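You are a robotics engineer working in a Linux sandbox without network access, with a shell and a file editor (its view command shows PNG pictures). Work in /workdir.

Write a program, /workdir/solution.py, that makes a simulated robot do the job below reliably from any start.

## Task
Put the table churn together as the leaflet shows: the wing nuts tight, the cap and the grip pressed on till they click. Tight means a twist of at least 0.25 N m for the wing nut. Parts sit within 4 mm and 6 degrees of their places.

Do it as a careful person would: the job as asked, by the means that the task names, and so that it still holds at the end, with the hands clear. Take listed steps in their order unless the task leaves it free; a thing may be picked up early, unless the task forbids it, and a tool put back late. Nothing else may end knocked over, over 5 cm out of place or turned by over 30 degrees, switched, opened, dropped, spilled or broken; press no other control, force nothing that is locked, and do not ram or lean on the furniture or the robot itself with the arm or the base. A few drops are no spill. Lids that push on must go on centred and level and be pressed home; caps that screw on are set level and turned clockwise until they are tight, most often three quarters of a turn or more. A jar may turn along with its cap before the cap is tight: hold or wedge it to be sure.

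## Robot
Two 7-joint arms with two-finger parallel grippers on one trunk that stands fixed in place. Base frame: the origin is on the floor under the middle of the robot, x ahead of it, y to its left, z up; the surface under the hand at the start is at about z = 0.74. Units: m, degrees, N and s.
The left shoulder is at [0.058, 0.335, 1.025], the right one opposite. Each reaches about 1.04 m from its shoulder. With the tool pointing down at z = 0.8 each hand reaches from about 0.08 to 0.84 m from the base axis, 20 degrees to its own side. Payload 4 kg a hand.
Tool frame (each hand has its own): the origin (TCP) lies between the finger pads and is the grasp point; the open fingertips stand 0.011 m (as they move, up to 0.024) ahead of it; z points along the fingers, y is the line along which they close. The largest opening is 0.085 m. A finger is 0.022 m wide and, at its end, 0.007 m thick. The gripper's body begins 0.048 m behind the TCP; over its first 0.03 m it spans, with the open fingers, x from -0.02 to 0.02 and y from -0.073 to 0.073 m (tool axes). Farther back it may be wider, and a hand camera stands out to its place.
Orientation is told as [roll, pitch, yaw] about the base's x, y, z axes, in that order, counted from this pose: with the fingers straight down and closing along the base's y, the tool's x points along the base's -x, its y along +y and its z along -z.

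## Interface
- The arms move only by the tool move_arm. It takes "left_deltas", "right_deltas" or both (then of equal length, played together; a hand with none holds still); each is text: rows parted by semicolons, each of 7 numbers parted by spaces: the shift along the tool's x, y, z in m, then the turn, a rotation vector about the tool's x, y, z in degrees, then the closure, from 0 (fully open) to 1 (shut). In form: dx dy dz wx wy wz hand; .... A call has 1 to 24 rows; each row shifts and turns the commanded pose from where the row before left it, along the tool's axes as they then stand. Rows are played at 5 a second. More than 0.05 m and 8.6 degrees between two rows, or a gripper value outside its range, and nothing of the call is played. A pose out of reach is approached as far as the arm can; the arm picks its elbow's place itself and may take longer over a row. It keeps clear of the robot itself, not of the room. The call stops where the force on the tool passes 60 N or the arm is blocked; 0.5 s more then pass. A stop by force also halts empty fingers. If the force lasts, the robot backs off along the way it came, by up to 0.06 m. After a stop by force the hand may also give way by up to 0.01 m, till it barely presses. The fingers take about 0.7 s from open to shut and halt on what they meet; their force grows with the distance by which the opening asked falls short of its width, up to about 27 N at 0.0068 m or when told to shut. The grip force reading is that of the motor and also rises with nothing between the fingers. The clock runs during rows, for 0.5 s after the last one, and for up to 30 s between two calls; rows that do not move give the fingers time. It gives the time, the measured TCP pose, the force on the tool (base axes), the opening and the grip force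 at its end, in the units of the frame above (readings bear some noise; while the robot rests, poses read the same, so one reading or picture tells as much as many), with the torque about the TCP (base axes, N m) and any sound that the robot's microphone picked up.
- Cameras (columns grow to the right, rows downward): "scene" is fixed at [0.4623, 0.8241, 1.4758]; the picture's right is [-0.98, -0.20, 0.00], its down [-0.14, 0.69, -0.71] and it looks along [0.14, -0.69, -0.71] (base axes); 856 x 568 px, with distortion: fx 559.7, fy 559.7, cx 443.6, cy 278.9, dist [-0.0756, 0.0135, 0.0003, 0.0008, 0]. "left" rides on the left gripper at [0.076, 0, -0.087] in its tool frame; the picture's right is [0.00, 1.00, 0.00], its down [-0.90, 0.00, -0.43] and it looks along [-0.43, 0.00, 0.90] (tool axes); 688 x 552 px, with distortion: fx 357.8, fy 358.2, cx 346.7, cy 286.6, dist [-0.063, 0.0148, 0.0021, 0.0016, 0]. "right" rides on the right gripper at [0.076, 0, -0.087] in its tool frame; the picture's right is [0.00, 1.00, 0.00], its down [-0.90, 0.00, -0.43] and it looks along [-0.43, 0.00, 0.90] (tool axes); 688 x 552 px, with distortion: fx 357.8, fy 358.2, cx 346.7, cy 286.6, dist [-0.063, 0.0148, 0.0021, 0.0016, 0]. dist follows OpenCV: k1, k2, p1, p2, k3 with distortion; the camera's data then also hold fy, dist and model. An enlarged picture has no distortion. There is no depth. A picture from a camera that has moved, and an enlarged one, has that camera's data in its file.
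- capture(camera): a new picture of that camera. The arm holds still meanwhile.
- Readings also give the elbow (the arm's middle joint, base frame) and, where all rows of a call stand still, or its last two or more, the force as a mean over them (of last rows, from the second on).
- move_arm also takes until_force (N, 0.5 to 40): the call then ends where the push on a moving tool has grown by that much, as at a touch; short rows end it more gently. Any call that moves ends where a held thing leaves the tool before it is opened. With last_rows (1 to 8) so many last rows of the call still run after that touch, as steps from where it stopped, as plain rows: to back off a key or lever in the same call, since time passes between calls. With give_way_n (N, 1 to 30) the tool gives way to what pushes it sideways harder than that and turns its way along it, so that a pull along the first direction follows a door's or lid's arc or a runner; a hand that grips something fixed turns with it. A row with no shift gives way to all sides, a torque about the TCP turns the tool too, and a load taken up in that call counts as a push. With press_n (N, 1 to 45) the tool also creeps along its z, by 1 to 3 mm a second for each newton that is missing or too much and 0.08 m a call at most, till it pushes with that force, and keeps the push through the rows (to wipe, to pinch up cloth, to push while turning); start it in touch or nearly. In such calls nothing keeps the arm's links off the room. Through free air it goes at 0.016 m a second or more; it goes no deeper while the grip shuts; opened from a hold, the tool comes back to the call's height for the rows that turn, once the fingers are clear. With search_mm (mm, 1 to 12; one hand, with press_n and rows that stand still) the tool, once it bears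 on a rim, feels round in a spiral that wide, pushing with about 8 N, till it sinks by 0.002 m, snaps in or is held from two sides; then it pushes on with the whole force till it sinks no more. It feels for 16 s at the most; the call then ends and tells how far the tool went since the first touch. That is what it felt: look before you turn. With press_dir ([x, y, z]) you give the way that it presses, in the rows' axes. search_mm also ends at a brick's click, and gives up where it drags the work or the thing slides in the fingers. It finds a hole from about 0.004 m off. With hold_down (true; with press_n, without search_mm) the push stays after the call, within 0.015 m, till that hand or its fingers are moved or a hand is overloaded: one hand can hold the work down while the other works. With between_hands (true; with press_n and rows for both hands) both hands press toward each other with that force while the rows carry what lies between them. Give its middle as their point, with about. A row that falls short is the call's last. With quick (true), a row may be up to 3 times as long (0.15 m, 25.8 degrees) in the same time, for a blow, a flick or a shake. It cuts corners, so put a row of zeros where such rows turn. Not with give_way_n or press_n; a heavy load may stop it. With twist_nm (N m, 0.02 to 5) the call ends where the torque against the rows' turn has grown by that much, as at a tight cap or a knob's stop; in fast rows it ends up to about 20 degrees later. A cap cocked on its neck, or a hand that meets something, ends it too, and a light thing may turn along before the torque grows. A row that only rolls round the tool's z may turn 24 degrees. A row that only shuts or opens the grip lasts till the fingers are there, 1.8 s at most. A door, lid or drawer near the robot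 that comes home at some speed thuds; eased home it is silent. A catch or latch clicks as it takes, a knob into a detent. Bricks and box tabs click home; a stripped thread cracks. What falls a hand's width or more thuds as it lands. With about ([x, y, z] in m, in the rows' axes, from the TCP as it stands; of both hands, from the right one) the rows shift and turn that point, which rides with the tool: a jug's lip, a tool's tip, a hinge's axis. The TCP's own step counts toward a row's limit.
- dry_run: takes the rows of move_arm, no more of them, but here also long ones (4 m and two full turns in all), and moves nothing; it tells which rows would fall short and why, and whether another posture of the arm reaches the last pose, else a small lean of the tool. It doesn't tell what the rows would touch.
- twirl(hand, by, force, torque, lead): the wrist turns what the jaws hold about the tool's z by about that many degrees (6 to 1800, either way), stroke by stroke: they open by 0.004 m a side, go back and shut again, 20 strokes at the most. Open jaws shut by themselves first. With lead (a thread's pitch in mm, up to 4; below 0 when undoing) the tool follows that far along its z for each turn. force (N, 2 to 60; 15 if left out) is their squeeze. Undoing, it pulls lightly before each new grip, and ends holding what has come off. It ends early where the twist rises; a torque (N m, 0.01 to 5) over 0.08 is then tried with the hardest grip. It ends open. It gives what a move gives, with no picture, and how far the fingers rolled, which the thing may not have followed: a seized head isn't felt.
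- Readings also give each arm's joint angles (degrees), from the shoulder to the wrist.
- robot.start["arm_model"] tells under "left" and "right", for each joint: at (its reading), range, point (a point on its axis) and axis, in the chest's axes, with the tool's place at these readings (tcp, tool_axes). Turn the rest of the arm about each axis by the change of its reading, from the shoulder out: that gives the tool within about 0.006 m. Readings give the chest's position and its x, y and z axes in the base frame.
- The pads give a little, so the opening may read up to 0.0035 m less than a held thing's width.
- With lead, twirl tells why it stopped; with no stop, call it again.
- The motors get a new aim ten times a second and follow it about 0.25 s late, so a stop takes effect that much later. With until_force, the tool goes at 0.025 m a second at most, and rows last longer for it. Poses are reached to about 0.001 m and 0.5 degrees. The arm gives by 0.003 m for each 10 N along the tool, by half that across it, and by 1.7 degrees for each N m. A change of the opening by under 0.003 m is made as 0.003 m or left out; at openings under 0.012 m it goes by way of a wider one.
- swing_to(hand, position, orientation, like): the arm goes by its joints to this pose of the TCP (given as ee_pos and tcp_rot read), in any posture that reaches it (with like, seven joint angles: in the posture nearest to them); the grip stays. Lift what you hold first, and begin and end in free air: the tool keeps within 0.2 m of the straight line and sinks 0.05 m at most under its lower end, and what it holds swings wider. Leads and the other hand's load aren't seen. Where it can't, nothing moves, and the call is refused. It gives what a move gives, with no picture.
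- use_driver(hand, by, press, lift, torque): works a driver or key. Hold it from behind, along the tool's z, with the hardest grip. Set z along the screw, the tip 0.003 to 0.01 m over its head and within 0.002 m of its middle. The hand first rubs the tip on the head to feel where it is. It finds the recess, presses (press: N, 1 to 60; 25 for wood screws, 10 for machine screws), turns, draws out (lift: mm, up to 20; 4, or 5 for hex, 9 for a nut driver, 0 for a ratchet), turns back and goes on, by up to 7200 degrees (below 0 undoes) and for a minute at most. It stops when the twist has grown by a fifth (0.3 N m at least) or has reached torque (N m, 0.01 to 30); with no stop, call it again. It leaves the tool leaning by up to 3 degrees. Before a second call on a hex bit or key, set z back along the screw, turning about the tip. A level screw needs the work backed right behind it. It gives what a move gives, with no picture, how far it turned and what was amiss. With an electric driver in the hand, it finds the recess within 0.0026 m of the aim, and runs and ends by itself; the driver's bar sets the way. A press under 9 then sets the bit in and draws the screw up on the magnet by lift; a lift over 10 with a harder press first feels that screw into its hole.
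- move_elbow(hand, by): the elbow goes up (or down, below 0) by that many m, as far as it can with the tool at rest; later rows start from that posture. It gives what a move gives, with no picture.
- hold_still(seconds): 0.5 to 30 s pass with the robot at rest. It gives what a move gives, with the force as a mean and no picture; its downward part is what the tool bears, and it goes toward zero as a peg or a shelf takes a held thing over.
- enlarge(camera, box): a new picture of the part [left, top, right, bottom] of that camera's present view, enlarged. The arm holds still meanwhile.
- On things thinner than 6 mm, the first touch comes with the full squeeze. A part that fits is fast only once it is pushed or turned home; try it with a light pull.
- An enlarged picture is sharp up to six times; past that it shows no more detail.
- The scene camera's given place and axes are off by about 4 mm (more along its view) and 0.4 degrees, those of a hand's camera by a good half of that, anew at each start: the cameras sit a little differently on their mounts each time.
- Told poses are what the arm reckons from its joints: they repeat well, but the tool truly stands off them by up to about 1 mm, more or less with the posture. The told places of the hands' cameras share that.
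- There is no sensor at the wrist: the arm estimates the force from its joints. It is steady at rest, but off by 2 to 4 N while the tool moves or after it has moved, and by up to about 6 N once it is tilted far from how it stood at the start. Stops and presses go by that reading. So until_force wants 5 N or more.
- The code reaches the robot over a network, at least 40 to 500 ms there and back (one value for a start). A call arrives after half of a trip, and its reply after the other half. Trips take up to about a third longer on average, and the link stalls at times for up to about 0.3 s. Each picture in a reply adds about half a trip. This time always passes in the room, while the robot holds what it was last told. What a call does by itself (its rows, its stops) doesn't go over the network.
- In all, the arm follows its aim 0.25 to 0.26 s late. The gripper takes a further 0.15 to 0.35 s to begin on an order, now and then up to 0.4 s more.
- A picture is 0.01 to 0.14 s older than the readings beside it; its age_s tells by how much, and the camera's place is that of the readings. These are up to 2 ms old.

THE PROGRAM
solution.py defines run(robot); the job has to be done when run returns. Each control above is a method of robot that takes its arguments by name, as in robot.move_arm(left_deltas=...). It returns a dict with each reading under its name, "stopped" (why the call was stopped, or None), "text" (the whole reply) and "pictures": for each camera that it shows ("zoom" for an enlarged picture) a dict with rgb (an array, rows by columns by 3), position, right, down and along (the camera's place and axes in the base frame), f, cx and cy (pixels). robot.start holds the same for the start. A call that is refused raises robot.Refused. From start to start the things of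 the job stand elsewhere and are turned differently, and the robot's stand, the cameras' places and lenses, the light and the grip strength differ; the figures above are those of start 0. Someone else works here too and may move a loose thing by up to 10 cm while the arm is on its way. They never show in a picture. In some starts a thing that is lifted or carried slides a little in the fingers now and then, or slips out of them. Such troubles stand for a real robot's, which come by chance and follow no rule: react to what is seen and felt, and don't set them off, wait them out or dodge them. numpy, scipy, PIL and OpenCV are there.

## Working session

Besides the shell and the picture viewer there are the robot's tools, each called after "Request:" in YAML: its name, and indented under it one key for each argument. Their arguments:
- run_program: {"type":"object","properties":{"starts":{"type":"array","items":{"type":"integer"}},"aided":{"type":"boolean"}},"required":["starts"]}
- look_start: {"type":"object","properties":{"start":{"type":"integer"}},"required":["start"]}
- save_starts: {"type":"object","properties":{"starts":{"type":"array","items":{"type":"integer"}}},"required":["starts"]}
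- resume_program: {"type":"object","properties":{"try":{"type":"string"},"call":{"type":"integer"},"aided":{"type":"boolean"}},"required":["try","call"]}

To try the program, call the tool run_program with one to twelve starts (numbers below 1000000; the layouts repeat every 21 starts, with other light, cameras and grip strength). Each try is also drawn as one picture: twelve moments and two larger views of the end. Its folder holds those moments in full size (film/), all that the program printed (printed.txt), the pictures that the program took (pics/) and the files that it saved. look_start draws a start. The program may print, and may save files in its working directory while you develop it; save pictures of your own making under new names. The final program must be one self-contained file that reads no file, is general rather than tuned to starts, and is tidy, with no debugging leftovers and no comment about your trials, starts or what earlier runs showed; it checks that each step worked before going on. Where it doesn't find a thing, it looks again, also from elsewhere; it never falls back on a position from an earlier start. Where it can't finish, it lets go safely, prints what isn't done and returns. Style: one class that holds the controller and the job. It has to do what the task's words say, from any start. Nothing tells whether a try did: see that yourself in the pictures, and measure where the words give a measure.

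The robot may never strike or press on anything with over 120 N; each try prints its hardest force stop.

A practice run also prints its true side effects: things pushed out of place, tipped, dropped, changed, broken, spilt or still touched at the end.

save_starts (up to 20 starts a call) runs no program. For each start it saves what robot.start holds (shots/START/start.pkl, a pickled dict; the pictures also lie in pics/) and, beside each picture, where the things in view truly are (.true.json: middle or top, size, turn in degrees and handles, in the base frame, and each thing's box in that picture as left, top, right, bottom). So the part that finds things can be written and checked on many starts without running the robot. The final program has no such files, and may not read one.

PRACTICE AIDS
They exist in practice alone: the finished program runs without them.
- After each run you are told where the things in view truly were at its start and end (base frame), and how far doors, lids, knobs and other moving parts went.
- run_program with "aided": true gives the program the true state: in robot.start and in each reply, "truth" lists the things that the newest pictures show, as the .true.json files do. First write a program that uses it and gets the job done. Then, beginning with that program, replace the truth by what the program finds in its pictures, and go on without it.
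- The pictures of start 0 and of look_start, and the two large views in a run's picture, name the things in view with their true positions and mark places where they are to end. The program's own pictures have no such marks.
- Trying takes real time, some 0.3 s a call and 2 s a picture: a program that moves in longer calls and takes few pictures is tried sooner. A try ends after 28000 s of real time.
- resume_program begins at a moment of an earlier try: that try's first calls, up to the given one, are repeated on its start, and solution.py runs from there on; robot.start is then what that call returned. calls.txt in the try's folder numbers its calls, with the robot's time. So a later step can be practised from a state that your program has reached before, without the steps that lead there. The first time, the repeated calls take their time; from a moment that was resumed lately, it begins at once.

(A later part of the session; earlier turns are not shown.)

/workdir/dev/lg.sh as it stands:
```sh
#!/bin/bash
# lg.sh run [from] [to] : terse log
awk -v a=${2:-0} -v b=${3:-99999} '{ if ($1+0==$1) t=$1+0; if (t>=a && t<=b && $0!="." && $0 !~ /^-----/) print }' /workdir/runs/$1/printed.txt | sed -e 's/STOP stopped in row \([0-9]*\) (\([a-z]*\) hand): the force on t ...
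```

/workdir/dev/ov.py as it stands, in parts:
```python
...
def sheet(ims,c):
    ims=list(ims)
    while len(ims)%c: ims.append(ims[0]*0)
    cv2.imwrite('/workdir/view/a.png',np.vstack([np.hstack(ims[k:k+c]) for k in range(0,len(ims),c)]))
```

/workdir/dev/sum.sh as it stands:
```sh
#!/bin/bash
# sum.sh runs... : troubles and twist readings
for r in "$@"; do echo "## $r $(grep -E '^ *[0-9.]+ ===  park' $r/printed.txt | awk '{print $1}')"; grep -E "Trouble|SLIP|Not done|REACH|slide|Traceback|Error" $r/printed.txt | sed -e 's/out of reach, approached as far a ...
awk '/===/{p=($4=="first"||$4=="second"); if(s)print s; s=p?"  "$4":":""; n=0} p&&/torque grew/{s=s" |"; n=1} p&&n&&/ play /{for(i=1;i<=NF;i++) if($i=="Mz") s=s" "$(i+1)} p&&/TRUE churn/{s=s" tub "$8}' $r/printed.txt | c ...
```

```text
truly, at the end (base frame, m): churn tub middle [0.539, 0.013, 0.825], turned 67.0 degrees; cream can middle [0.54, 0.013, 0.806], turned -27.0 degrees; dasher middle [0.54, 0.015, 0.84], turned -113.0 degrees; can lid middle [0.54, 0.014, 0.864], turned -2.0 degrees; red bridge middle [0.539, 0.014, 0.889], turned -113.0 degrees; black crank middle [0.516, 0.025, 0.918], turned 156.0 degrees; wing nut middle [0.576, 0.098, 0.906], turned -45.0 degrees; wing nut middle [0.502, -0.073, 0.906], turned 118.0 degrees; shaft cap middle [0.54, 0.015, 0.92], turned 83.0 degrees; wooden grip middle [0.49, 0.037, 0.934], turned 140.0 degrees; cream can tray middle [0.557, 0.35, 0.747], turned -88.0 degrees; crank tray middle [0.525, -0.234, 0.747], turned -95.0 degrees
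------------------------------------------------------------------------------------------------------------------------------------------------------------------------------------------------------------------------------------------------------------------------------------------------------------------------------------------------------------------------------------------------------------------------------------------------------------------------------------------------------------------------------------------------------------------------------------------------------------------------------------------------------------------------------------------------------------------------------------------------------------------------------------------------------------------------------------------------------------------------------------------------------------------------------------------------------------------------------------------------------------------------------------------------------------------------------------------------------------------------------------------------------------------------------------------------------------------------------------------------------------------------------------------------------------------------------------------------------------------------------------------------------------------------------------------------------------------------------------------------------------------------------------------------------------------------------------------------------------------------------------------------------------------------------------------------------------------------------------------------------------------------------------------------------------------------------------------------------------------------------------------------------------------------------------------------------------------------------------------------------------------------------------------------------------------------------------------------------------------------------------------------------------------------------------------------------------------------------------------------------------------------------------------------------------------------------------------------------------------------------------------------------------------------------------------------------------------------------------------------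---------------------------------------------------------------------------------------------------

start 15: the program ran to its end; ended at 953 s after 519 calls; force stops 0; side effects: none; picture: runs/027_start15/film.png
truly, at the start (base frame, m): churn tub middle [0.582, 0.071, 0.825], turned -112.0 degrees; cream can middle [0.639, 0.394, 0.796], turned -101.0 degrees; dasher middle [0.546, 0.315, 0.826], turned -81.0 degrees; can lid middle [0.497, 0.425, 0.757], turned -101.0 degrees; red bridge middle [0.545, -0.157, 0.751], turned -6.0 degrees; black crank middle [0.454, -0.244, 0.766], turned -88.0 degrees; wing nut middle [0.622, -0.235, 0.754], turned -26.0 degrees; wing nut middle [0.615, -0.301, 0.754], turned 4.0 degrees; shaft cap middle [0.553, -0.242, 0.752], turned 70.0 degrees; wooden grip middle [0.53, -0.292, 0.767], turned -96.0 degrees; crank tray middle [0.537, -0.227, 0.747], turned -96.0 degrees
truly, at the end (base frame, m): churn tub middle [0.523, 0.033, 0.825], turned -115.0 degrees; cream can middle [0.523, 0.033, 0.806], turned -54.0 degrees; dasher middle [0.523, 0.035, 0.84], turned -113.0 degrees; can lid middle [0.523, 0.034, 0.864], turned -97.0 degrees; red bridge middle [0.523, 0.034, 0.889], turned -115.0 degrees; black crank middle [0.499, 0.046, 0.918], turned 156.0 degrees; wing nut middle [0.483, -0.052, 0.906], turned -51.0 degrees; shaft cap middle [0.523, 0.035, 0.92], turned 25.0 degrees; wooden grip middle [0.472, 0.058, 0.934], turned 153.0 degrees; cream can tray middle [0.561, 0.363, 0.747], turned -101.0 degrees; crank tray middle [0.537, -0.226, 0.747], turned -96.0 degrees
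------------------------------------------------------------------------------------------------------------------------------------------------------------------------------------------------------------------------------------------------------------------------------------------------------------------------------------------------------------------------------------------------------------------------------------------------------------------------------------------------------------------------------------------------------------------------------------------------------------------------------------------------------------------------------------------------------------------------------------------------------------------------------------------------------------------------------------------------------------------------------------------------------------------------------------------------------------------------------------------------------------------------------------------------------------------------------------------------------------------------------------------------------------------------------------------------------------------------------------------------------------------------------------------------------------------------------------------------------------------------------------------------------------------------------------------------------------------------------------------------------------------------------------------------------------------------------------------------------------------------------------------------------------------------------------------------------------------------------------------------------------------------------------------------------------------------------------------------------------------------------------------------------------------------------------------------------------------------------------------------------------------------------------------------------------------------------------------------------------------------------------------------------------------------------------------------------------------------------------------------------------------------------------------------------------------------------------------------------------------------------------------------------------------------------------------------------------------------------------------------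---------------------------------------------------------------------------------------------------

start 16: the program ran to its end; ended at 942 s after 514 calls; force stops 0; side effects: none; picture: runs/027_start16/film.png
truly, at the start (base frame, m): churn tub middle [0.381, 0.018, 0.825], turned -67.0 degrees; cream can middle [0.563, 0.363, 0.796], turned -86.0 degrees; dasher middle [0.496, 0.262, 0.826], turned -66.0 degrees; can lid middle [0.418, 0.355, 0.757], turned -86.0 degrees; red bridge middle [0.473, -0.203, 0.751], turned 11.0 degrees; black crank middle [0.394, -0.341, 0.766], turned -98.0 degrees; wing nut middle [0.569, -0.256, 0.754], turned -9.0 degrees; wing nut middle [0.581, -0.321, 0.754], turned 21.0 degrees; shaft cap middle [0.488, -0.288, 0.752], turned 32.0 degrees; wooden grip middle [0.525, -0.325, 0.756], turned 17.0 degrees; crank tray middle [0.486, -0.272, 0.747], turned -79.0 degrees; cream can tray middle [0.497, 0.313, 0.747], turned -86.0 degrees
truly, at the end (base frame, m): churn tub middle [0.38, 0.02, 0.825], turned -69.0 degrees; cream can middle [0.38, 0.02, 0.806], turned 19.0 degrees; dasher middle [0.378, 0.02, 0.84], turned -158.0 degrees; can lid middle [0.379, 0.02, 0.864], turned -81.0 degrees; red bridge middle [0.379, 0.021, 0.889], turned -69.0 degrees; black crank middle [0.354, 0.011, 0.918], turned -159.0 degrees; wing nut middle [0.412, -0.067, 0.906], turned -43.0 degrees; wing nut middle [0.347, 0.107, 0.906], turned 149.0 degrees; shaft cap middle [0.378, 0.02, 0.92], turned -67.0 degrees; wooden grip middle [0.326, 0.0, 0.934], turned 140.0 degrees; cream can tray middle [0.497, 0.313, 0.747], turned -86.0 degrees; crank tray middle [0.485, -0.272, 0.747], turned -79.0 degrees
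------------------------------------------------------------------------------------------------------------------------------------------------------------------------------------------------------------------------------------------------------------------------------------------------------------------------------------------------------------------------------------------------------------------------------------------------------------------------------------------------------------------------------------------------------------------------------------------------------------------------------------------------------------------------------------------------------------------------------------------------------------------------------------------------------------------------------------------------------------------------------------------------------------------------------------------------------------------------------------------------------------------------------------------------------------------------------------------------------------------------------------------------------------------------------------------------------------------------------------------------------------------------------------------------------------------------------------------------------------------------------------------------------------------------------------------------------------------------------------------------------------------------------------------------------------------------------------------------------------------------------------------------------------------------------------------------------------------------------------------------------------------------------------------------------------------------------------------------------------------------------------------------------------------------------------------------------------------------------------------------------------------------------------------------------------------------------------------------------------------------------------------------------------------------------------------------------------------------------------------------------------------------------------------------------------------------------------------------------------------------------------------------------------------------------------------------------------------------------------------------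---------------------------------------------------------------------------------------------------

start 17: the program ran to its end; ended at 832 s after 443 calls; force stops 0; side effects: none; picture: runs/027_start17/film.png
truly, at the start (base frame, m): churn tub middle [0.552, -0.074, 0.825], turned 90.0 degrees; cream can middle [0.571, 0.296, 0.796], turned -77.0 degrees; dasher middle [0.519, 0.187, 0.826], turned -57.0 degrees; can lid middle [0.429, 0.266, 0.757], turned -77.0 degrees; red bridge middle [0.532, -0.298, 0.751], turned -2.0 degrees; black crank middle [0.462, -0.365, 0.766], turned 32.0 degrees; wing nut middle [0.614, -0.371, 0.754], turned -22.0 degrees; wing nut middle [0.612, -0.437, 0.754], turned 8.0 degrees; shaft cap middle [0.477, -0.432, 0.752], turned 125.0 degrees; wooden grip middle [0.527, -0.434, 0.767], turned -92.0 degrees; leaflet middle [0.805, -0.009, 0.873], turned -91.0 degrees; cream can tray middle [0.513, 0.237, 0.747], turned -77.0 degrees; crank tray middle [0.529, -0.368, 0.747], turned -92.0 degrees
truly, at the end (base frame, m): churn tub middle [0.55, -0.074, 0.825], turned 85.0 degrees; cream can middle [0.55, -0.075, 0.806], turned 8.0 degrees; dasher middle [0.55, -0.075, 0.84], turned 85.0 degrees; can lid middle [0.55, -0.074, 0.864], turned -67.0 degrees; red bridge middle [0.55, -0.073, 0.889], turned -94.0 degrees; black crank middle [0.525, -0.072, 0.918], turned 176.0 degrees; wing nut middle [0.542, -0.167, 0.906], turned -73.0 degrees; shaft cap middle [0.55, -0.075, 0.92], turned -164.0 degrees; wooden grip middle [0.495, -0.07, 0.934], turned -18.0 degrees; crank tray middle [0.529, -0.368, 0.747], turned -92.0 degrees; cream can tray middle [0.513, 0.237, 0.747], turned -77.0 degrees
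------------------------------------------------------------------------------------------------------------------------------------------------------------------------------------------------------------------------------------------------------------------------------------------------------------------------------------------------------------------------------------------------------------------------------------------------------------------------------------------------------------------------------------------------------------------------------------------------------------------------------------------------------------------------------------------------------------------------------------------------------------------------------------------------------------------------------------------------------------------------------------------------------------------------------------------------------------------------------------------------------------------------------------------------------------------------------------------------------------------------------------------------------------------------------------------------------------------------------------------------------------------------------------------------------------------------------------------------------------------------------------------------------------------------------------------------------------------------------------------------------------------------------------------------------------------------------------------------------------------------------------------------------------------------------------------------------------------------------------------------------------------------------------------------------------------------------------------------------------------------------------------------------------------------------------------------------------------------------------------------------------------------------------------------------------------------------------------------------------------------------------------------------------------------------------------------------------------------------------------------------------------------------------------------------------------------------------------------------------------------------------------------------------------------------------------------------------------------------------------------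---------------------------------------------------------------------------------------------------

start 19: the program ran to its end; ended at 856 s after 446 calls; force stops 0; side effects: none; picture: runs/027_start19/film.png
truly, at the start (base frame, m): churn tub middle [0.585, -0.066, 0.825], turned -161.0 degrees; cream can middle [0.614, 0.353, 0.796], turned -71.0 degrees; dasher middle [0.575, 0.239, 0.826], turned -51.0 degrees; can lid middle [0.476, 0.308, 0.757], turned -71.0 degrees; red bridge middle [0.56, -0.258, 0.751], turned -1.0 degrees; black crank middle [0.484, -0.366, 0.766], turned 90.0 degrees; wing nut middle [0.644, -0.329, 0.754], turned -21.0 degrees; wing nut middle [0.643, -0.395, 0.754], turned 9.0 degrees; shaft cap middle [0.581, -0.334, 0.752], turned 32.0 degrees; wooden grip middle [0.443, -0.355, 0.756], turned 147.0 degrees; crank tray middle [0.559, -0.328, 0.747], turned -91.0 degrees; cream can tray middle [0.563, 0.288, 0.747], turned -71.0 degrees
truly, at the end (base frame, m): churn tub middle [0.558, -0.049, 0.825], turned -164.0 degrees; cream can middle [0.559, -0.05, 0.806], turned -53.0 degrees; dasher middle [0.559, -0.05, 0.84], turned 16.0 degrees; can lid middle [0.559, -0.05, 0.864], turned -56.0 degrees; red bridge middle [0.558, -0.049, 0.889], turned 27.0 degrees; black crank middle [0.485, -0.365, 0.766], turned 90.0 degrees; wing nut middle [0.62, -0.268, 0.754], turned -3.0 degrees; wing nut middle [0.644, -0.395, 0.754], turned 9.0 degrees; shaft cap middle [0.582, -0.334, 0.752], turned 32.0 degrees; wooden grip middle [0.44, -0.355, 0.757], turned 170.0 degrees; crank tray middle [0.56, -0.327, 0.747], turned -91.0 degrees; cream can tray middle [0.563, 0.288, 0.747], turned -71.0 degrees
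------------------------------------------------------------------------------------------------------------------------------------------------------------------------------------------------------------------------------------------------------------------------------------------------------------------------------------------------------------------------------------------------------------------------------------------------------------------------------------------------------------------------------------------------------------------------------------------------------------------------------------------------------------------------------------------------------------------------------------------------------------------------------------------------------------------------------------------------------------------------------------------------------------------------------------------------------------------------------------------------------------------------------------------------------------------------------------------------------------------------------------------------------------------------------------------------------------------------------------------------------------------------------------------------------------------------------------------------------------------------------------------------------------------------------------------------------------------------------------------------------------------------------------------------------------------------------------------------------------------------------------------------------------------------------------------------------------------------------------------------------------------------------------------------------------------------------------------------------------------------------------------------------------------------------------------------------------------------------------------------------------------------------------------------------------------------------------------------------------------------------------------------------------------------------------------------------------------------------------------------------------------------------------------------------------------------------------------------------------------------------------------------------------------------------------------------------------------------------------------------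---------------------------------------------------------------------------------------------------
```

```bash
cd /workdir && dev/sum.sh runs/027_*
```

```text
## runs/027_start10 903.6
 10.4 slide left [621.1 38. 741.6] y108.9 l0.0 -> [601.1 18. 741.6] y108.9 l0.0 strain 0.026 -> 0.000
  first: | -0.10 0.40 0.43 0.51 0.62 tub 104.0
  second: | 0.04 0.18 0.37 0.66 tub 103.0
## runs/027_start12 956.0
 15.8 slide right [648.8 -80.6 736.6] y5.1 l0.0 -> [568.8 -40.6 736.6] y5.1 l0.0 strain 0.084 -> 0.000
 300.9 SLIP bridge since shut 1.3 tcp [ 594.1 -291.1 874. ] y-16.6 l0.1 F [-0.9 -0.4 0.3] Mz 0.05 o 0.0 J [-24, 52, -56, 80, 44, 70, 126] gr
Trouble: the right arm stopped: stopped in row 4 (right hand): the held thing left the tool; the commanded pose is now the measured one
 347.2 SLIP bridge since shut 2.3 tcp [ 594.3 -259.9 961. ] y-14.4 l0.4 F [-1.4 -1.6 0.1] Mz -0.01 o 0.0 J [-20, 47, -58, 72, 39, 81, 130] g
Trouble: the right arm stopped: stopped in row 9 (right hand): the held thing left the tool; the commanded pose is now the measured one
  first: | 0.20 0.30 0.64 0.64 0.57 0.54 tub -11.0
  second: | -0.15 0.03 0.07 0.27 0.52 0.57 0.56 0.69 tub -21.0
## runs/027_start14 1009.7
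 12.4 slide left [632.2 46.1 738.6] y73.0 l0.0 -> [542.2 16.1 738.6] y73.0 l0.0 strain 0.081 -> 0.000
  first: | -0.27 0.44 0.60 tub 69.0
  second: | -0.18 0.35 0.49 0.53 0.68 tub 67.0
## runs/027_start15 947.1
 10.7 slide left [582.2 68.1 736.3] y68.3 l0.0 -> [522.2 28.1 736.3] y68.3 l0.0 strain 0.061 -> 0.000
 116.8 SLIP can since shut 1.5 tcp [626.6 434.4 949.8] y13.7 l0.4 F [-0.6 -0.1 -1. ] Mz 0.08 o 0.0 J [-19, 42, -19, 65, 12, 74, 168] grip 28
Trouble: the left arm stopped: stopped in row 4 (left hand): the held thing left the tool; the commanded pose is now the measured one
Trouble: the lid is no longer where it was
 553.2 SLIP second nut since shut 1.5 tcp [ 621. -232.4 907.8] y-25.4 l0.2 F [-0.1 0.4 0.3] Mz 0.07 o 0.0 J [0, 42, -17, 71, 12, 67, 136] gr
Trouble: the right arm stopped: stopped in row 5 (right hand): the held thing left the tool; the commanded pose is now the measured one
  first: | -0.01 0.26 0.55 0.64 0.67 0.73 tub -111.0
  second: | 0.10 0.34 0.58 0.68 0.72 0.59 tub -115.0
## runs/027_start16 937.6
Trouble: the first nut is no longer where it was
 688.6 SLIP crank since shut 1.2 tcp [ 397.8 -315.7 873.9] y-98.5 l0.3 F [1. 1.7 0.5] Mz -0.15 o 0.0 J [-41, 32, -61, 119, 38, 49, 38] grip 
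Trouble: the right arm stopped: stopped in row 4 (right hand): the held thing left the tool; the commanded pose is now the measured one
  first: | -0.19 0.32 0.46 0.55 tub -68.0
  second: | -0.28 0.20 0.29 0.26 0.32 tub -69.0
## runs/027_start17 827.0
  first: | 0.24 0.33 0.26 0.25 0.23 0.19 0.17 0.24 | -0.02 0.19 0.32 0.71 0.66 0.68 0.72 tub 87.0
  second: | 0.34 0.75 0.82 tub 85.0
## runs/027_start19 853.2
 23.8 slide right [582.2 -67.2 740.5] y18.5 l0.0 -> [562.2 -47.2 740.5] y18.5 l0.0 strain 0.031 -> 0.000
Trouble: the first nut is no longer where it was
Trouble: the place of the first nut cannot be made out
Trouble: the place of the first nut cannot be made out
Trouble: the place of the first nut cannot be made out
Trouble: the place of the first nut cannot be made out
Trouble: the place of the first nut cannot be made out
Trouble: the place of the first nut cannot be made out
Trouble: the place of the first nut cannot be made out
Trouble: the place of the first nut cannot be made out
Not done: the first nut, the second nut, the crank, the cap, the grip, turning the crank across the bridge
  first: tub -164.0
## runs/027_start6 916.1
 24.1 slide right [596.6 -32.9 739.5] y30.7 l0.0 -> [556.6 -32.9 739.5] y30.7 l0.0 strain 0.031 -> 0.000
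  first: | -0.24 0.19 0.37 0.41 0.40 tub -150.0
  second: | -0.30 0.08 0.35 0.27 0.52 0.52 tub -153.0
## runs/027_start7 1191.1
 12.1 slide left [674.3 71.5 742.5] y107.6 l0.0 -> [584.3 31.5 742.5] y107.6 l0.0 strain 0.086 -> 0.000
  first: | -0.06 0.14 0.21 0.46 0.60 0.54 0.56 tub -72.0
  second: | -0.07 0.21 0.24 0.54 0.65 tub -73.0
## runs/027_start9 956.3
 14.8 slide right [669.8 -31.5 736.8] y161.8 l0.0 -> [579.8 -21.5 736.8] y161.8 l0.0 strain 0.076 -> 0.000
 32.5 REACH right hand : row 1 (row 1: the arm can't take that pose from this posture;
  first: | -0.25 0.13 0.30 0.57 tub 161.0
  second: | -0.36 0.05 0.19 0.21 0.16 0.28 0.24 0.26 0.40 tub 161.0
```

```bash
cd /workdir && grep -n "===" runs/027_start19/printed.txt | cut -c1-60 | sed -n 8,12p; W=175 dev/lg.sh 027_start19 190 300 | grep -v "search v"
```

```text
82: 222.9 ===  fit lid real 321 cpu 53
101: 264.1 ===  fit bridge real 362 cpu 56
138: 323.9 ===  fit first nut real 427 cpu 61
339: 853.2 ===  park right real 964 cpu 138
 193.3 fit#28 v27 dasher 0.83 [576.1 238.3 744.1] y39.3 l0.0 moved [0. 0.2 0. ] [0. -0. 0.1]
 198.9 lower from [-0.4 0.3 76.2] to [-0.4 0. -1. ] tcp [575.7 238.3 875.1] y-5.7 l0.2 F [0.7 1.3 0. ] Mz 0.06 o 40.5 J [-4, 41, -25, 84, 19, 59, 160]
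 200.3 shut tcp [575.7 238.3 875.1] y-5.7 l0.1 F [0.6 1.5 0.2] Mz 0.06 o 11.6 J [-4, 41, -25, 84, 19, 59, 160]
 204.4 fit#29 v28 dasher 0.64 [542.5 -13.1 923.6] y106.1 l0.6 moved [0.9 -1. -0.9] [0.2 -0.1 0. ]
 204.4 fit#30 v28 dasher 0.64 [542.5 -13.1 923.6] y106.1 l0.6 moved [0.9 -1. -0.9] [0.2 -0.1 0. ]
 204.4 fit#31 v28 dasher 0.64 [542.5 -13.1 923.6] y106.1 l0.6 moved [0.9 -1. -0.9] [0.2 -0.1 0. ]
 204.4 fit#32 v29 tub 0.86 [558.9 -49.8 739.8] y16.1 l0.0 moved [0.1 -0. 0. ] [0. 0. -0.]
 207.2 fit#33 v30 dasher 0.66 [559.5 -49.4 922.6] y106.1 l0.4 moved [-0.4 -0.1 -0. ] [-0. 0.1 0. ]
 207.2 fit#34 v30 dasher 0.66 [559.5 -49.4 922.6] y106.1 l0.4 moved [-0.4 -0.1 -0. ] [-0. 0.1 0. ]
 207.2 fit#35 v30 dasher 0.66 [559.5 -49.4 922.6] y106.1 l0.4 moved [-0.4 -0.1 -0. ] [-0. 0.1 0. ]
 210.5 touch 24
 216.1 touch 3
 217.4 lower from [-0.5 -0.1 113.7] to [0.7 -0.3 6.4] tcp [559.8 -49.7 889.2] y61.1 l0.1 F [-1.1 1. -0.6] Mz 0.23 o 11.6 J [32, 51, -12, 55, 10, 73, 76]
 222.9 fit#36 v31 tub 0.82 [559.2 -49.9 739.8] y16.1 l0.0 moved [0.2 -0.1 0. ] [-0. 0. -0.]
 222.9 fit#37 v32 dasher 0.72 [560.8 -51.1 756.9] y106.0 l0.2 moved [0.8 -0.5 -0.9] [-0.2 0. -0. ]
 222.9 TRUE churn tub [0.558, -0.049, 0.825] -164.0 0 [0.74, 0.91]
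 222.9 TRUE dasher [0.56, -0.05, 0.84] 16.0 0 [0.758, 0.922]
 222.9 === fit lid real 321 cpu 53
 227.9 fit#38 v34 lid 0.89 [477.7 307.5 744.3] y-0.3 l0.0 moved [0. 0.4 0.6] [0. -0. -0.3]
 227.9 options 48 best 0.00 took 0.00 cpu 54
 227.9 LIFT lid [477.7 307.5 744.3] y-0.3 l0.0 hold 0 tool [477.7 307.5 781.4] y-0.3 l0.0 wind 3 pitch -0 slant -0 open 55 cost 0.00 land 0.00
 239.4 fit#39 v35 lid 0.91 [477.2 307.3 744.1] y0.0 l0.0 moved [-0.5 -0.1 -0.2] [-0. 0. 0.3]
 243.2 lower from [0.1 -0. 32.8] to [-0.3 -0.1 0. ] tcp [476.9 307.2 781.2] y0.2 l0.1 F [0.5 1.3 0.9] Mz 0.16 o 54.7 J [-10, 39, -19, 110, 22, 33, 155]
 245.1 shut tcp [476.8 307.2 781.3] y0.2 l0.2 F [0.5 1.1 1. ] Mz 0.16 o 29.3 J [-10, 39, -19, 110, 22, 33, 155]
 249.3 fit#40 v36 lid 0.88 [573.2 -10.5 934.5] y15.6 l0.5 moved [-0.6 -0.3 -0.1] [0.2 -0.2 0.1]
 249.3 fit#41 v37 tub 0.88 [558.8 -49.5 739.9] y15.9 l0.0 moved [-0.3 0.5 0.1] [-0. -0. -0.2]
 251.6 fit#42 v38 lid 0.85 [559.9 -49.6 932.3] y15.9 l0.2 moved [0.5 -0.4 0.6] [-0. 0. 0.1]
 253.0 touch 18
 257.3 touch 3
 258.6 lower from [0.1 0.1 83.3] to [-0.1 -0.6 5.7] tcp [559.3 -50. 888.1] y16.1 l0.2 F [-0.3 1.8 -0.8] Mz 0.13 o 29.3 J [28, 53, -22, 55, 18, 74, 116]
 264.1 fit#43 v39 tub 0.87 [558.7 -49.9 740. ] y16.1 l0.0 moved [-0.2 -0.4 0.1] [-0. 0. 0.2]
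 264.1 fit#44 v40 lid 0.91 [559.6 -50.9 851.1] y16.3 l0.3 moved [0. -0.6 0.1] [0.3 -0.1 0.2]
 264.1 TRUE churn tub [0.558, -0.049, 0.825] -164.0 0 [0.74, 0.91]
 264.1 TRUE can lid [0.559, -0.05, 0.865] -55.0 0 [0.851, 0.878]
 264.1 === fit bridge real 362 cpu 56
 272.4 fit#45 v42 bridge 1.00 [559.5 -258.7 744.3] y179.3 l0.0 moved [0.2 0.1 0.3] [-0. -0. 0.]
 272.4 options 4 best 0.22 took 0.22 cpu 59
 272.4 LIFT bridge [559.5 -258.7 744.3] y179.3 l0.0 hold 0 tool [559.5 -258.7 769.3] y-0.7 l0.0 wind 9 pitch -0 slant 0 open 62 cost 0.22 land 0.00
 286.8 fit#46 v43 bridge 0.99 [559.4 -258.3 743.9] y179.3 l0.0 moved [-0.1 0.4 -0.4] [-0. -0. 0.]
 291.0 lower from [-0. 0.3 31.2] to [-0.6 -0.4 -0.3] tcp [558.8 -258.7 768.6] y-0.8 l0.1 F [-0.4 0.1 -0.4] Mz 0.04 o 62.3 J [-6, 48, -22, 93, 25, 43, 150]
 292.9 shut tcp [559.2 -259.2 768.9] y-0.8 l0.2 F [0. -0.8 -0.5] Mz 0.04 o 40.1 J [-6, 48, -23, 93, 25, 43, 151]
 296.5 fit#47 v44 bridge 0.80 [591.7 -76.4 931.6] y-163.6 l0.7 moved [-0.3 -0.8 0.4] [-0. -0.4 -0.1]
 296.5 fit#48 v45 tub 0.86 [557.4 -50.1 740. ] y23.0 l0.0 moved [-1.3 0.1 0. ] [-0. -0. 6.9]
 299.2 fit#49 v46 bridge 0.83 [557.7 -49.3 935. ] y-157.1 l0.3 moved [-0.3 0.6 0.3] [0. 0.3 -0. ]
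```

```bash
cd /workdir && W=175 dev/lg.sh 027_start19 299 372 | grep -v "search v" | head -40; cat > dev/fv.py <<'E'
# fv.py cols run:n,n ... : the saved fit drawings
import sys,cv2,numpy as np
ims=[]
for a in sys.argv[2:]:
    run,ns=a.split(':')
    for n in ns.split(','):
        im=cv2.imread('/workdir/runs/%s/f%03d.jpg'%(run,int(n))); im=cv2.resize(im,(520,417),interpolation=cv2.INTER_AREA); cv2.putText(im,n,(5,25),0,.8,(0,255,255),2); ims.append(im)
c=int(sys.argv[1])
while len(ims)%c: ims.append(ims[0]*0)
cv2.imwrite('/workdir/view/a.png',np.vstack([np.hstack(ims[k:k+c]) for k in range(0,len(ims),c)]))
E
python3 dev/fv.py 3 027_start19:48,50,51
```

```text
 299.2 fit#49 v46 bridge 0.83 [557.7 -49.3 935. ] y-157.1 l0.3 moved [-0.3 0.6 0.3] [0. 0.3 -0. ]
 301.7 touch 6
 303.6 touch 3
 304.8 lower from [-0. 0.4 51.8] to [-0.1 0.8 33.1] tcp [556.6 -49.4 934.7] y22.9 l0.2 F [-0.2 -0.9 -1.8] Mz 0.17 o 40.1 J [13, 44, -33, 67, 23, 74, 157]
 305.8 touch 3
 307.0 touch 3
 308.2 lower from [-0.4 -0.8 34.8] to [-0.2 -0.5 33. ] tcp [557.8 -50.7 934.6] y25.7 l0.1 F [-0.1 0.6 -1.9] Mz 0.15 o 40.1 J [12, 45, -34, 67, 24, 74, 160]
 309.2 touch 3
 310.4 touch 3
 311.5 lower from [0.2 -0.2 34.7] to [0.4 0.2 32.8] tcp [555.8 -50. 934.4] y19.8 l0.2 F [2.7 0.4 -2.3] Mz 0.03 o 40.1 J [13, 44, -33, 67, 23, 74, 154]
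 312.8 touch 9
 315.2 touch 2
 316.4 lower from [0.4 -0.1 35.3] to [0.4 -0.8 4.9] tcp [557.1 -49.7 906.5] y28.8 l0.2 F [-0.3 -0.8 -1.5] Mz 0.03 o 40.1 J [12, 46, -34, 69, 26, 71, 162]
 316.4 touch 2
 317.6 touch 2
 318.9 lower from [0.4 0.5 4.9] to [1. 0.9 4.7] tcp [557.7 -49.3 906.3] y23.8 l0.2 F [-0.6 1.3 -1.1] Mz 0.06 o 40.1 J [12, 46, -33, 70, 25, 70, 157]
 323.9 fit#50 v47 tub 0.88 [557.3 -50.1 739.8] y15.9 l0.0 moved [-0.1 0.1 -0.2] [-0. -0. -7.1]
 323.9 fit#51 v48 bridge 0.98 [557.3 -49.9 881.6] y-152.8 l0.3 moved [-0. 0.1 -0.3] [0.3 -0. 11.3]
 323.9 TRUE churn tub [0.558, -0.049, 0.825] -164.0 0 [0.74, 0.91]
 323.9 TRUE red bridge [0.558, -0.049, 0.889] 27.0 0 [0.882, 0.896]
 323.9 === fit first nut real 427 cpu 61
 328.4 fit#52 v50 nut 0.85 [643.7 -329.6 744.3] y159.4 l0.0 moved [-0.1 0.3 1.5] [0. -0. -0.1]
 328.4 options 4 best 0.01 took 0.01 cpu 63
 328.4 LIFT first nut [643.7 -329.6 744.3] y159.4 l0.0 hold 0 tool [643.7 -329.6 771.2] y-20.6 l0.0 wind 21 pitch 0 slant -0 open 36 cost 0.01 land 0.00
 340.1 fit#53 v51 nut 0.00 [643.6 -329.5 744.6] y158.9 l0.0 moved [-0. 0.1 0.3] [-0. 0. -0.6]
Trouble: the first nut is no longer where it was
 346.3 fit#54 v53 nut 0.89 [578.3 -256.4 744.2] y156.0 l0.0 moved [0.2 0.1 1.3] [0. -0. -0.1]
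 346.3 options 4 best 0.02 took 0.02 cpu 64
 346.3 LIFT first nut [578.3 -256.4 744.2] y156.0 l0.0 hold 0 tool [578.3 -256.4 771. ] y-24.0 l0.0 wind 33 pitch -0 slant -0 open 36 cost 0.02 land 0.00
 358.6 fit#55 v54 nut 0.84 [578.2 -256.5 744.4] y156.0 l0.0 moved [-0.1 -0.1 0.2] [0. -0. -0.]
 363.0 lower from [-0.4 -0.1 36.8] to [-0.1 -0.4 -0.6] tcp [578.1 -256.9 770.6] y-24.3 l0.1 F [-2. 0.8 1. ] Mz 0.08 o 36.5 J [-3, 49, -19, 89, 21, 45, 130]
 364.4 shut tcp [578.2 -257. 770.9] y-24.3 l0.1 F [-1.8 0.6 1. ] Mz 0.09 o 18.1 J [-3, 49, -19, 89, 21, 45, 130]
 368.0 fit#56 v55 nut 0.85 [651.3 -67.8 931.7] y151.3 l0.2 moved [-0.5 -0.9 0.6] [0.1 -0.1 -0.3]
 368.0 fit#57 v56 bridged tub 0.55 [557.4 -49.9 739.8] y21.3 l0.0 moved [0.2 0.2 0. ] [-0. 0. 5.4]
 368.0 fit#58 v57 stud 0.18 [647.2 -17.1 739.8] y18.6 l0.0 moved [3.1 -1. -0. ] [0. 0. -2.7]
Trouble: the place of the first nut cannot be made out
 371.2 options 560 best 0.01 took 0.01 cpu 66
```

View /workdir/view/a.png

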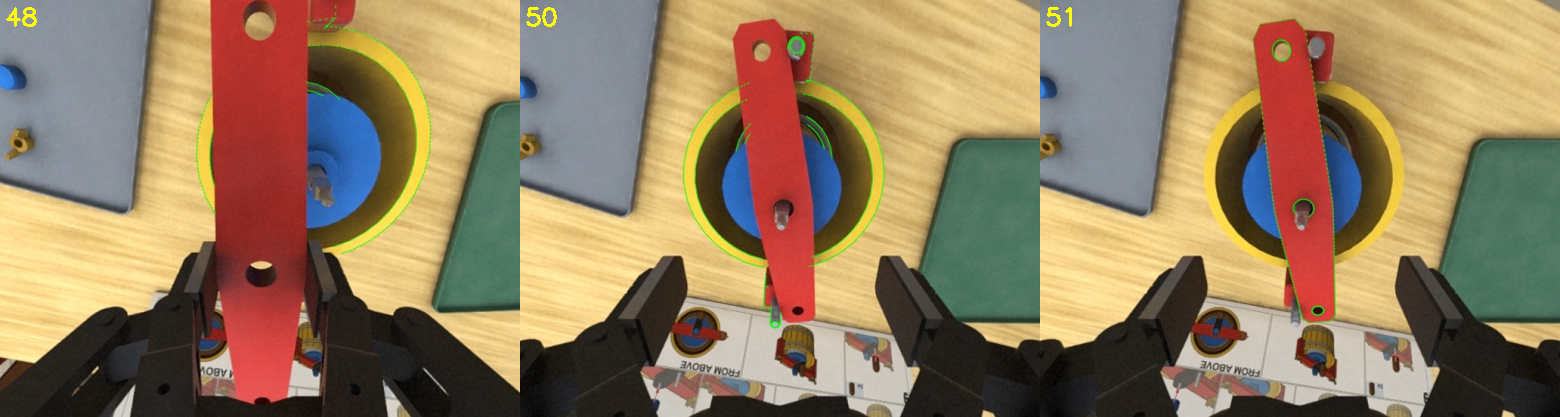

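```bash
cd /workdir && W=175 dev/lg.sh 027_start12 770 | grep -vE "search v|options" | grep -E "===|TRUE|HEARD|play|lower" | cut -c1-130 | tail -42; for r in 7 14; do grep -E "===|LIFT|STUDY|SWING" runs/027_start$r/printed.txt | sed -e 's/  */ /g' | cut -c1-170 | tail -22; done
```

```text
 771.7 play tcp [477.2 -10. 923.4] y-85.7 l0.4 F [-1.2 -1.8 1.3] Mz 0.07 o 18.0 J [22, 38, -25, 79, 16, 66, 44]
 772.7 play tcp [477.2 -9.8 923.4] y-88.3 l0.4 F [0.7 0.5 1.9] Mz 0.27 o 18.4 J [23, 37, -24, 79, 15, 66, 42]
 773.8 play tcp [477.5 -8.6 923.2] y-90.7 l0.4 F [-0.1 1.5 0.7] Mz 0.52 o 18.7 J [23, 37, -23, 79, 15, 66, 40]
 774.8 play tcp [477.9 -7.9 923.3] y-93.8 l0.4 F [1.2 2.9 0.6] Mz 0.57 o 18.7 J [24, 37, -23, 79, 14, 66, 37]
 775.9 play tcp [477.8 -7.8 923.4] y-96.6 l0.1 F [2.4 3.4 0.2] Mz 0.56 o 18.7 J [24, 37, -22, 79, 14, 65, 34]
 777.0 play tcp [478.3 -7.7 923.5] y-99.9 l0.2 F [1.6 3.5 0.3] Mz 0.69 o 18.7 J [25, 37, -21, 79, 13, 65, 31]
 787.0 TRUE churn tub [0.565, -0.041, 0.825] -21.0 0 [0.74, 0.91]
 787.0 TRUE wing nut0.8 [0.636, -0.447, 0.754] -7.0 0 [0.744, 0.764]
 787.0 TRUE wing nut0.9 [0.478, -0.007, 0.906] 114.0 0 [0.896, 0.916]
 787.0 === fit crank real 1044 cpu 98
 812.6 lower from [-0.2 -0.3 62. ] to [0.3 -0. -0.4] tcp [513. -409.1 770. ] y-63.7 l0.0 F [-2.2 -0.4 1.8] Mz 0.08 o 46.4 J [-24, 
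 827.4 lower from [-0. -0. 37.9] to [0.4 0.5 5.9] tcp [566.6 -39.6 922. ] y-16.4 l1.8 F [-3.4 -1. -0.2] Mz 0.06 o 28.1 J [12, 49, 
 832.6 TRUE churn tub [0.565, -0.041, 0.825] -21.0 0 [0.74, 0.91]
 832.6 TRUE black crank [0.54, -0.031, 0.918] 163.0 0 [0.896, 0.941]
 832.6 === fit cap real 1087 cpu 101
 855.5 lower from [0. -0.3 33.1] to [-0.1 -0.7 -0.2] tcp [574.2 -359.3 771. ] y-13.3 l0.0 F [-2.9 -0.7 1.1] Mz 0.03 o 40.4 J [-22,
 870.7 lower from [-0.8 -0.2 24.3] to [0.4 0.1 6.2] tcp [564.6 -39.4 937.5] y-36.3 l0.1 F [-3.2 -0.8 1.5] Mz 0.02 o 21.1 J [14, 46
 871.7 play tcp [564.7 -39.3 937.4] y-36.3 l0.0 F [-3.5 -0.9 4.1] Mz 0.02 o 21.1 J [14, 46, -33, 63, 23, 76, 98]
 872.8 play tcp [564.7 -38.7 937.6] y-36.3 l0.1 F [-4.1 -1.3 6.9] Mz 0.03 o 21.1 J [14, 46, -33, 63, 23, 76, 98]
 873.8 play tcp [564.8 -38.7 937.5] y-36.3 l0.2 F [-4. -1.5 9.8] Mz 0.03 o 21.1 J [14, 46, -33, 64, 23, 76, 98]
 874.9 play tcp [565. -38.7 937.5] y-36.3 l0.4 F [-4.1 -2.9 13. ] Mz 0.04 o 21.1 J [14, 46, -33, 64, 23, 75, 98]
 875.9 play tcp [565.2 -38.6 937.4] y-36.3 l0.4 F [-4.6 -3.4 16. ] Mz 0.02 o 21.1 J [14, 45, -33, 64, 24, 75, 98]
 877.0 play tcp [565.5 -38.8 937.2] y-36.3 l0.5 F [-5.3 -3.8 18.7] Mz 0.02 o 21.1 J [14, 45, -33, 64, 24, 75, 98]
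 878.0 play tcp [565.6 -38.6 936.5] y-36.3 l0.6 F [-5.7 -4.1 20.4] Mz 0.03 o 21.1 J [14, 46, -33, 64, 24, 75, 98]
 878.9 HEARD snap
 881.6 TRUE churn tub [0.565, -0.041, 0.825] -21.0 0 [0.74, 0.91]
 881.6 TRUE shaft cap [0.564, -0.039, 0.921] -140.0 0 [0.913, 0.93]
 881.6 === fit grip real 1154 cpu 104
 903.9 lower from [0.1 0.2 46.4] to [0.2 -0.6 0.6] tcp [555. -422.2 787.6] y-8.0 l0.4 F [-0.8 -0.7 0.9] Mz 0.02 o 43.2 J [-31, 49,
 918.6 lower from [-0.1 -0.7 41.9] to [0.1 0.2 6.7] tcp [511.9 -22.2 955.8] y-20.6 l0.2 F [-2.3 0.6 2.2] Mz -0.03 o 24.4 J [14, 41
 919.6 play tcp [512.1 -22.1 955.7] y-20.6 l0.4 F [-2.3 0.4 5.1] Mz -0.02 o 24.4 J [14, 41, -37, 71, 25, 74, 107]
 920.7 play tcp [512.3 -21.9 955.6] y-20.6 l0.4 F [-2.8 -0.1 8.1] Mz -0.05 o 24.4 J [14, 41, -37, 71, 25, 74, 107]
 921.7 play tcp [512.2 -22. 955.1] y-20.6 l0.4 F [-3.3 -0.7 10.8] Mz -0.04 o 24.4 J [14, 41, -37, 71, 25, 74, 107]
 922.8 play tcp [512.1 -22.1 955.1] y-20.6 l0.6 F [-2.6 -0.4 12.3] Mz -0.04 o 24.4 J [14, 41, -37, 71, 25, 74, 107]
 922.8 HEARD snap
 923.9 play tcp [512.2 -22.2 954. ] y-20.6 l0.4 F [-4.7 -3.2 15.4] Mz -0.04 o 24.4 J [15, 41, -37, 71, 25, 74, 107]
 927.5 TRUE churn tub [0.565, -0.041, 0.825] -21.0 0 [0.74, 0.91]
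 927.5 TRUE wooden grip [0.512, -0.022, 0.934] -123.0 0 [0.911, 0.957]
 927.5 === square_crank real 1213 cpu 106
 941.8 lower from [-1.2 -0.1 40.3] to [0.5 -0.6 -0.2] tcp [511.9 -23.9 954.2] y-95.4 l0.4 F [-1.6 -1.2 2.1] Mz -0.01 o 43.7 J [23,
 948.6 play tcp [544.9 -89.8 954.6] y-8.4 l0.3 F [-1. -1.4 1.6] Mz -0.05 o 24.8 J [5, 41, -41, 72, 27, 75, 125]
 956.0 === park right real 1249 cpu 108
 186.3 LIFT dasher [625.7 324.7 743.7] y20.8 l0.0 hold 0 tool [625.7 324.7 875.7] y5.8 l0.0 wind 7 pitch 0 slant 0 open 40 cost 0.01 land 0.00
 249.4 === fit lid real 307 cpu 48
 256.5 LIFT lid [554.5 421.9 743.9] y-0.2 l0.0 hold 0 tool [554.5 421.9 781. ] y14.8 l0.0 wind 5 pitch 0 slant 0 open 55 cost 0.00 land 0.00
 302.9 === fit bridge real 359 cpu 51
 312.6 LIFT bridge [ 664.6 -160.9 743.7] y175.7 l0.0 hold 0 tool [ 664.6 -160.9 768.6] y-4.3 l0.0 wind 20 pitch 0 slant 0 open 51 cost 0.26 land 0.00
 362.1 === fit first nut real 412 cpu 57
 368.4 LIFT first nut [ 744.2 -237.1 744. ] y155.6 l0.0 hold 0 tool [ 744.2 -237.1 770.8] y-24.4 l0.0 wind 32 pitch 0 slant -0 open 36 cost 0.16 land 0.00
 576.8 === fit second nut real 739 cpu 61
 582.5 LIFT second nut [ 739.2 -303.1 743.9] y5.7 l0.0 hold 0 tool [ 739.2 -303.1 770.7] y5.7 l0.0 wind -3 pitch 0 slant 0 open 36 cost 0.43 land 0.00
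 782.5 === fit crank real 1009 cpu 67
 788.0 LIFT crank [ 531.5 -317.3 744.3] y59.4 l0.0 hold 1 tool [ 559.5 -270. 794.3] y-0.6 l0.0 wind 8 pitch 0 slant -0 open 28 cost 0.01 land 0.00
 847.9 STUDY#68 v[69, 70, 71] crank 0.86 8s [ 701.7 -243.5 744.9] y61.2 l0.0 mid [ 722.7 -205.4 767.9]
 847.9 LIFT crank [ 701.7 -243.5 744.9] y61.2 l0.0 hold 0 tool [ 701.7 -243.5 771.2] y61.2 l0.0 wind 307 pitch -0 slant -0 open 46 cost 0.20 land 0.00
 905.8 === fit cap real 1122 cpu 80
 912.3 LIFT cap [ 622.2 -287.2 743.8] y-0.0 l0.0 hold 0 tool [ 622.2 -287.2 771.4] y-0.0 l0.0 wind 5 pitch 0 slant -0 open 40 cost 0.00 land 0.00
1000.4 === fit grip real 1284 cpu 82
1017.0 STUDY#86 v[87, 88, 89] grip 0.56 6s [ 586. -229. 754.3] y144.6 l85.3 mid [ 565.1 -214.2 756.4]
1017.0 LIFT grip [ 586. -229. 754.3] y144.6 l85.3 hold 0 tool [ 559.9 -210.5 771.5] y-35.4 l15.3 wind 49 pitch -15 slant 70 open 43 cost 0.33 land 0.23
1101.0 STUDY#88 v[92, 93, 94] grip 0.65 7s [ 597.5 -286.3 744.8] y-18.7 l0.0 mid [ 597.5 -286.3 770.4]
1101.0 LIFT grip [ 597.5 -286.3 744.8] y-18.7 l0.0 hold 0 tool [ 597.5 -286.3 788.2] y-3.7 l0.0 wind 9 pitch -0 slant -0 open 43 cost 0.01 land 0.00
1158.8 === square_crank real 1416 cpu 100
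1191.1 === park right real 1449 cpu 102
 154.4 === fit dasher real 173 cpu 24
 177.6 STUDY#26 v[24, 25, 26] dasher 0.80 18s [552.9 298.8 744.2] y21.4 l0.0 mid [552.9 298.8 810. ]
 177.6 LIFT dasher [552.9 298.8 744.2] y21.4 l0.0 hold 0 tool [552.9 298.8 876.2] y6.4 l0.0 wind 11 pitch 0 slant -0 open 40 cost 0.02 land 0.00
 237.4 === fit lid real 333 cpu 53
 243.4 LIFT lid [479.4 416.9 744.1] y-0.1 l0.0 hold 0 tool [479.4 416.9 781.2] y14.9 l0.0 wind 4 pitch -0 slant 0 open 55 cost 0.00 land 0.00
 286.3 === fit bridge real 381 cpu 56
 295.3 LIFT bridge [ 531.8 -164.2 743.6] y175.3 l0.0 hold 0 tool [ 531.8 -164.2 768.6] y-4.7 l0.0 wind 25 pitch -0 slant -0 open 62 cost 0.25 land 0.00
 341.3 === fit first nut real 435 cpu 63
 347.5 LIFT first nut [ 610.9 -240.9 743.8] y155.3 l0.0 hold 0 tool [ 610.9 -240.9 770.7] y-24.7 l0.0 wind 34 pitch 0 slant 0 open 36 cost 0.02 land 0.00
 537.9 === fit second nut real 718 cpu 66
 542.8 LIFT second nut [ 605.6 -306.6 744.1] y5.2 l0.0 hold 0 tool [ 605.6 -306.6 771. ] y-174.8 l0.0 wind 178 pitch -0 slant -0 open 36 cost 0.12 land 0.00
 727.6 === fit crank real 969 cpu 69
 732.5 LIFT crank [ 441.3 -226.9 743.9] y-86.8 l0.0 hold 0 tool [ 441.3 -226.9 770.1] y-86.8 l0.0 wind 103 pitch 0 slant -0 open 46 cost 0.07 land 0.00
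 776.5 === fit cap real 1012 cpu 72
 783.0 LIFT cap [ 502.2 -243.2 743.3] y-0.6 l0.0 hold 0 tool [ 502.2 -243.2 770.9] y-0.6 l0.0 wind 12 pitch -0 slant 0 open 40 cost 0.01 land 0.00
 831.4 === fit grip real 1086 cpu 75
 846.6 STUDY#85 v[82, 83, 84] grip 0.70 3s [ 558.1 -265.6 757.3] y117.8 l90.3 mid [ 546.1 -242.9 757.1]
 846.6 LIFT grip [ 558.1 -265.6 757.3] y117.8 l90.3 hold 0 tool [ 542.5 -236.1 771.6] y-62.1 l20.3 wind 74 pitch -20 slant 70 open 43 cost 0.41 land 0.23
 920.4 STUDY#87 v[87, 88, 89] grip 0.71 3s [ 461.3 -288.6 744. ] y-4.3 l0.0 mid [ 461.3 -288.6 769.7]
 920.4 LIFT grip [ 461.3 -288.6 744. ] y-4.3 l0.0 hold 0 tool [ 461.3 -288.6 787.5] y-4.3 l0.0 wind 11 pitch 0 slant 0 open 43 cost 0.01 land 0.00
 976.7 === square_crank real 1243 cpu 85
1009.7 === park right real 1290 cpu 86
```

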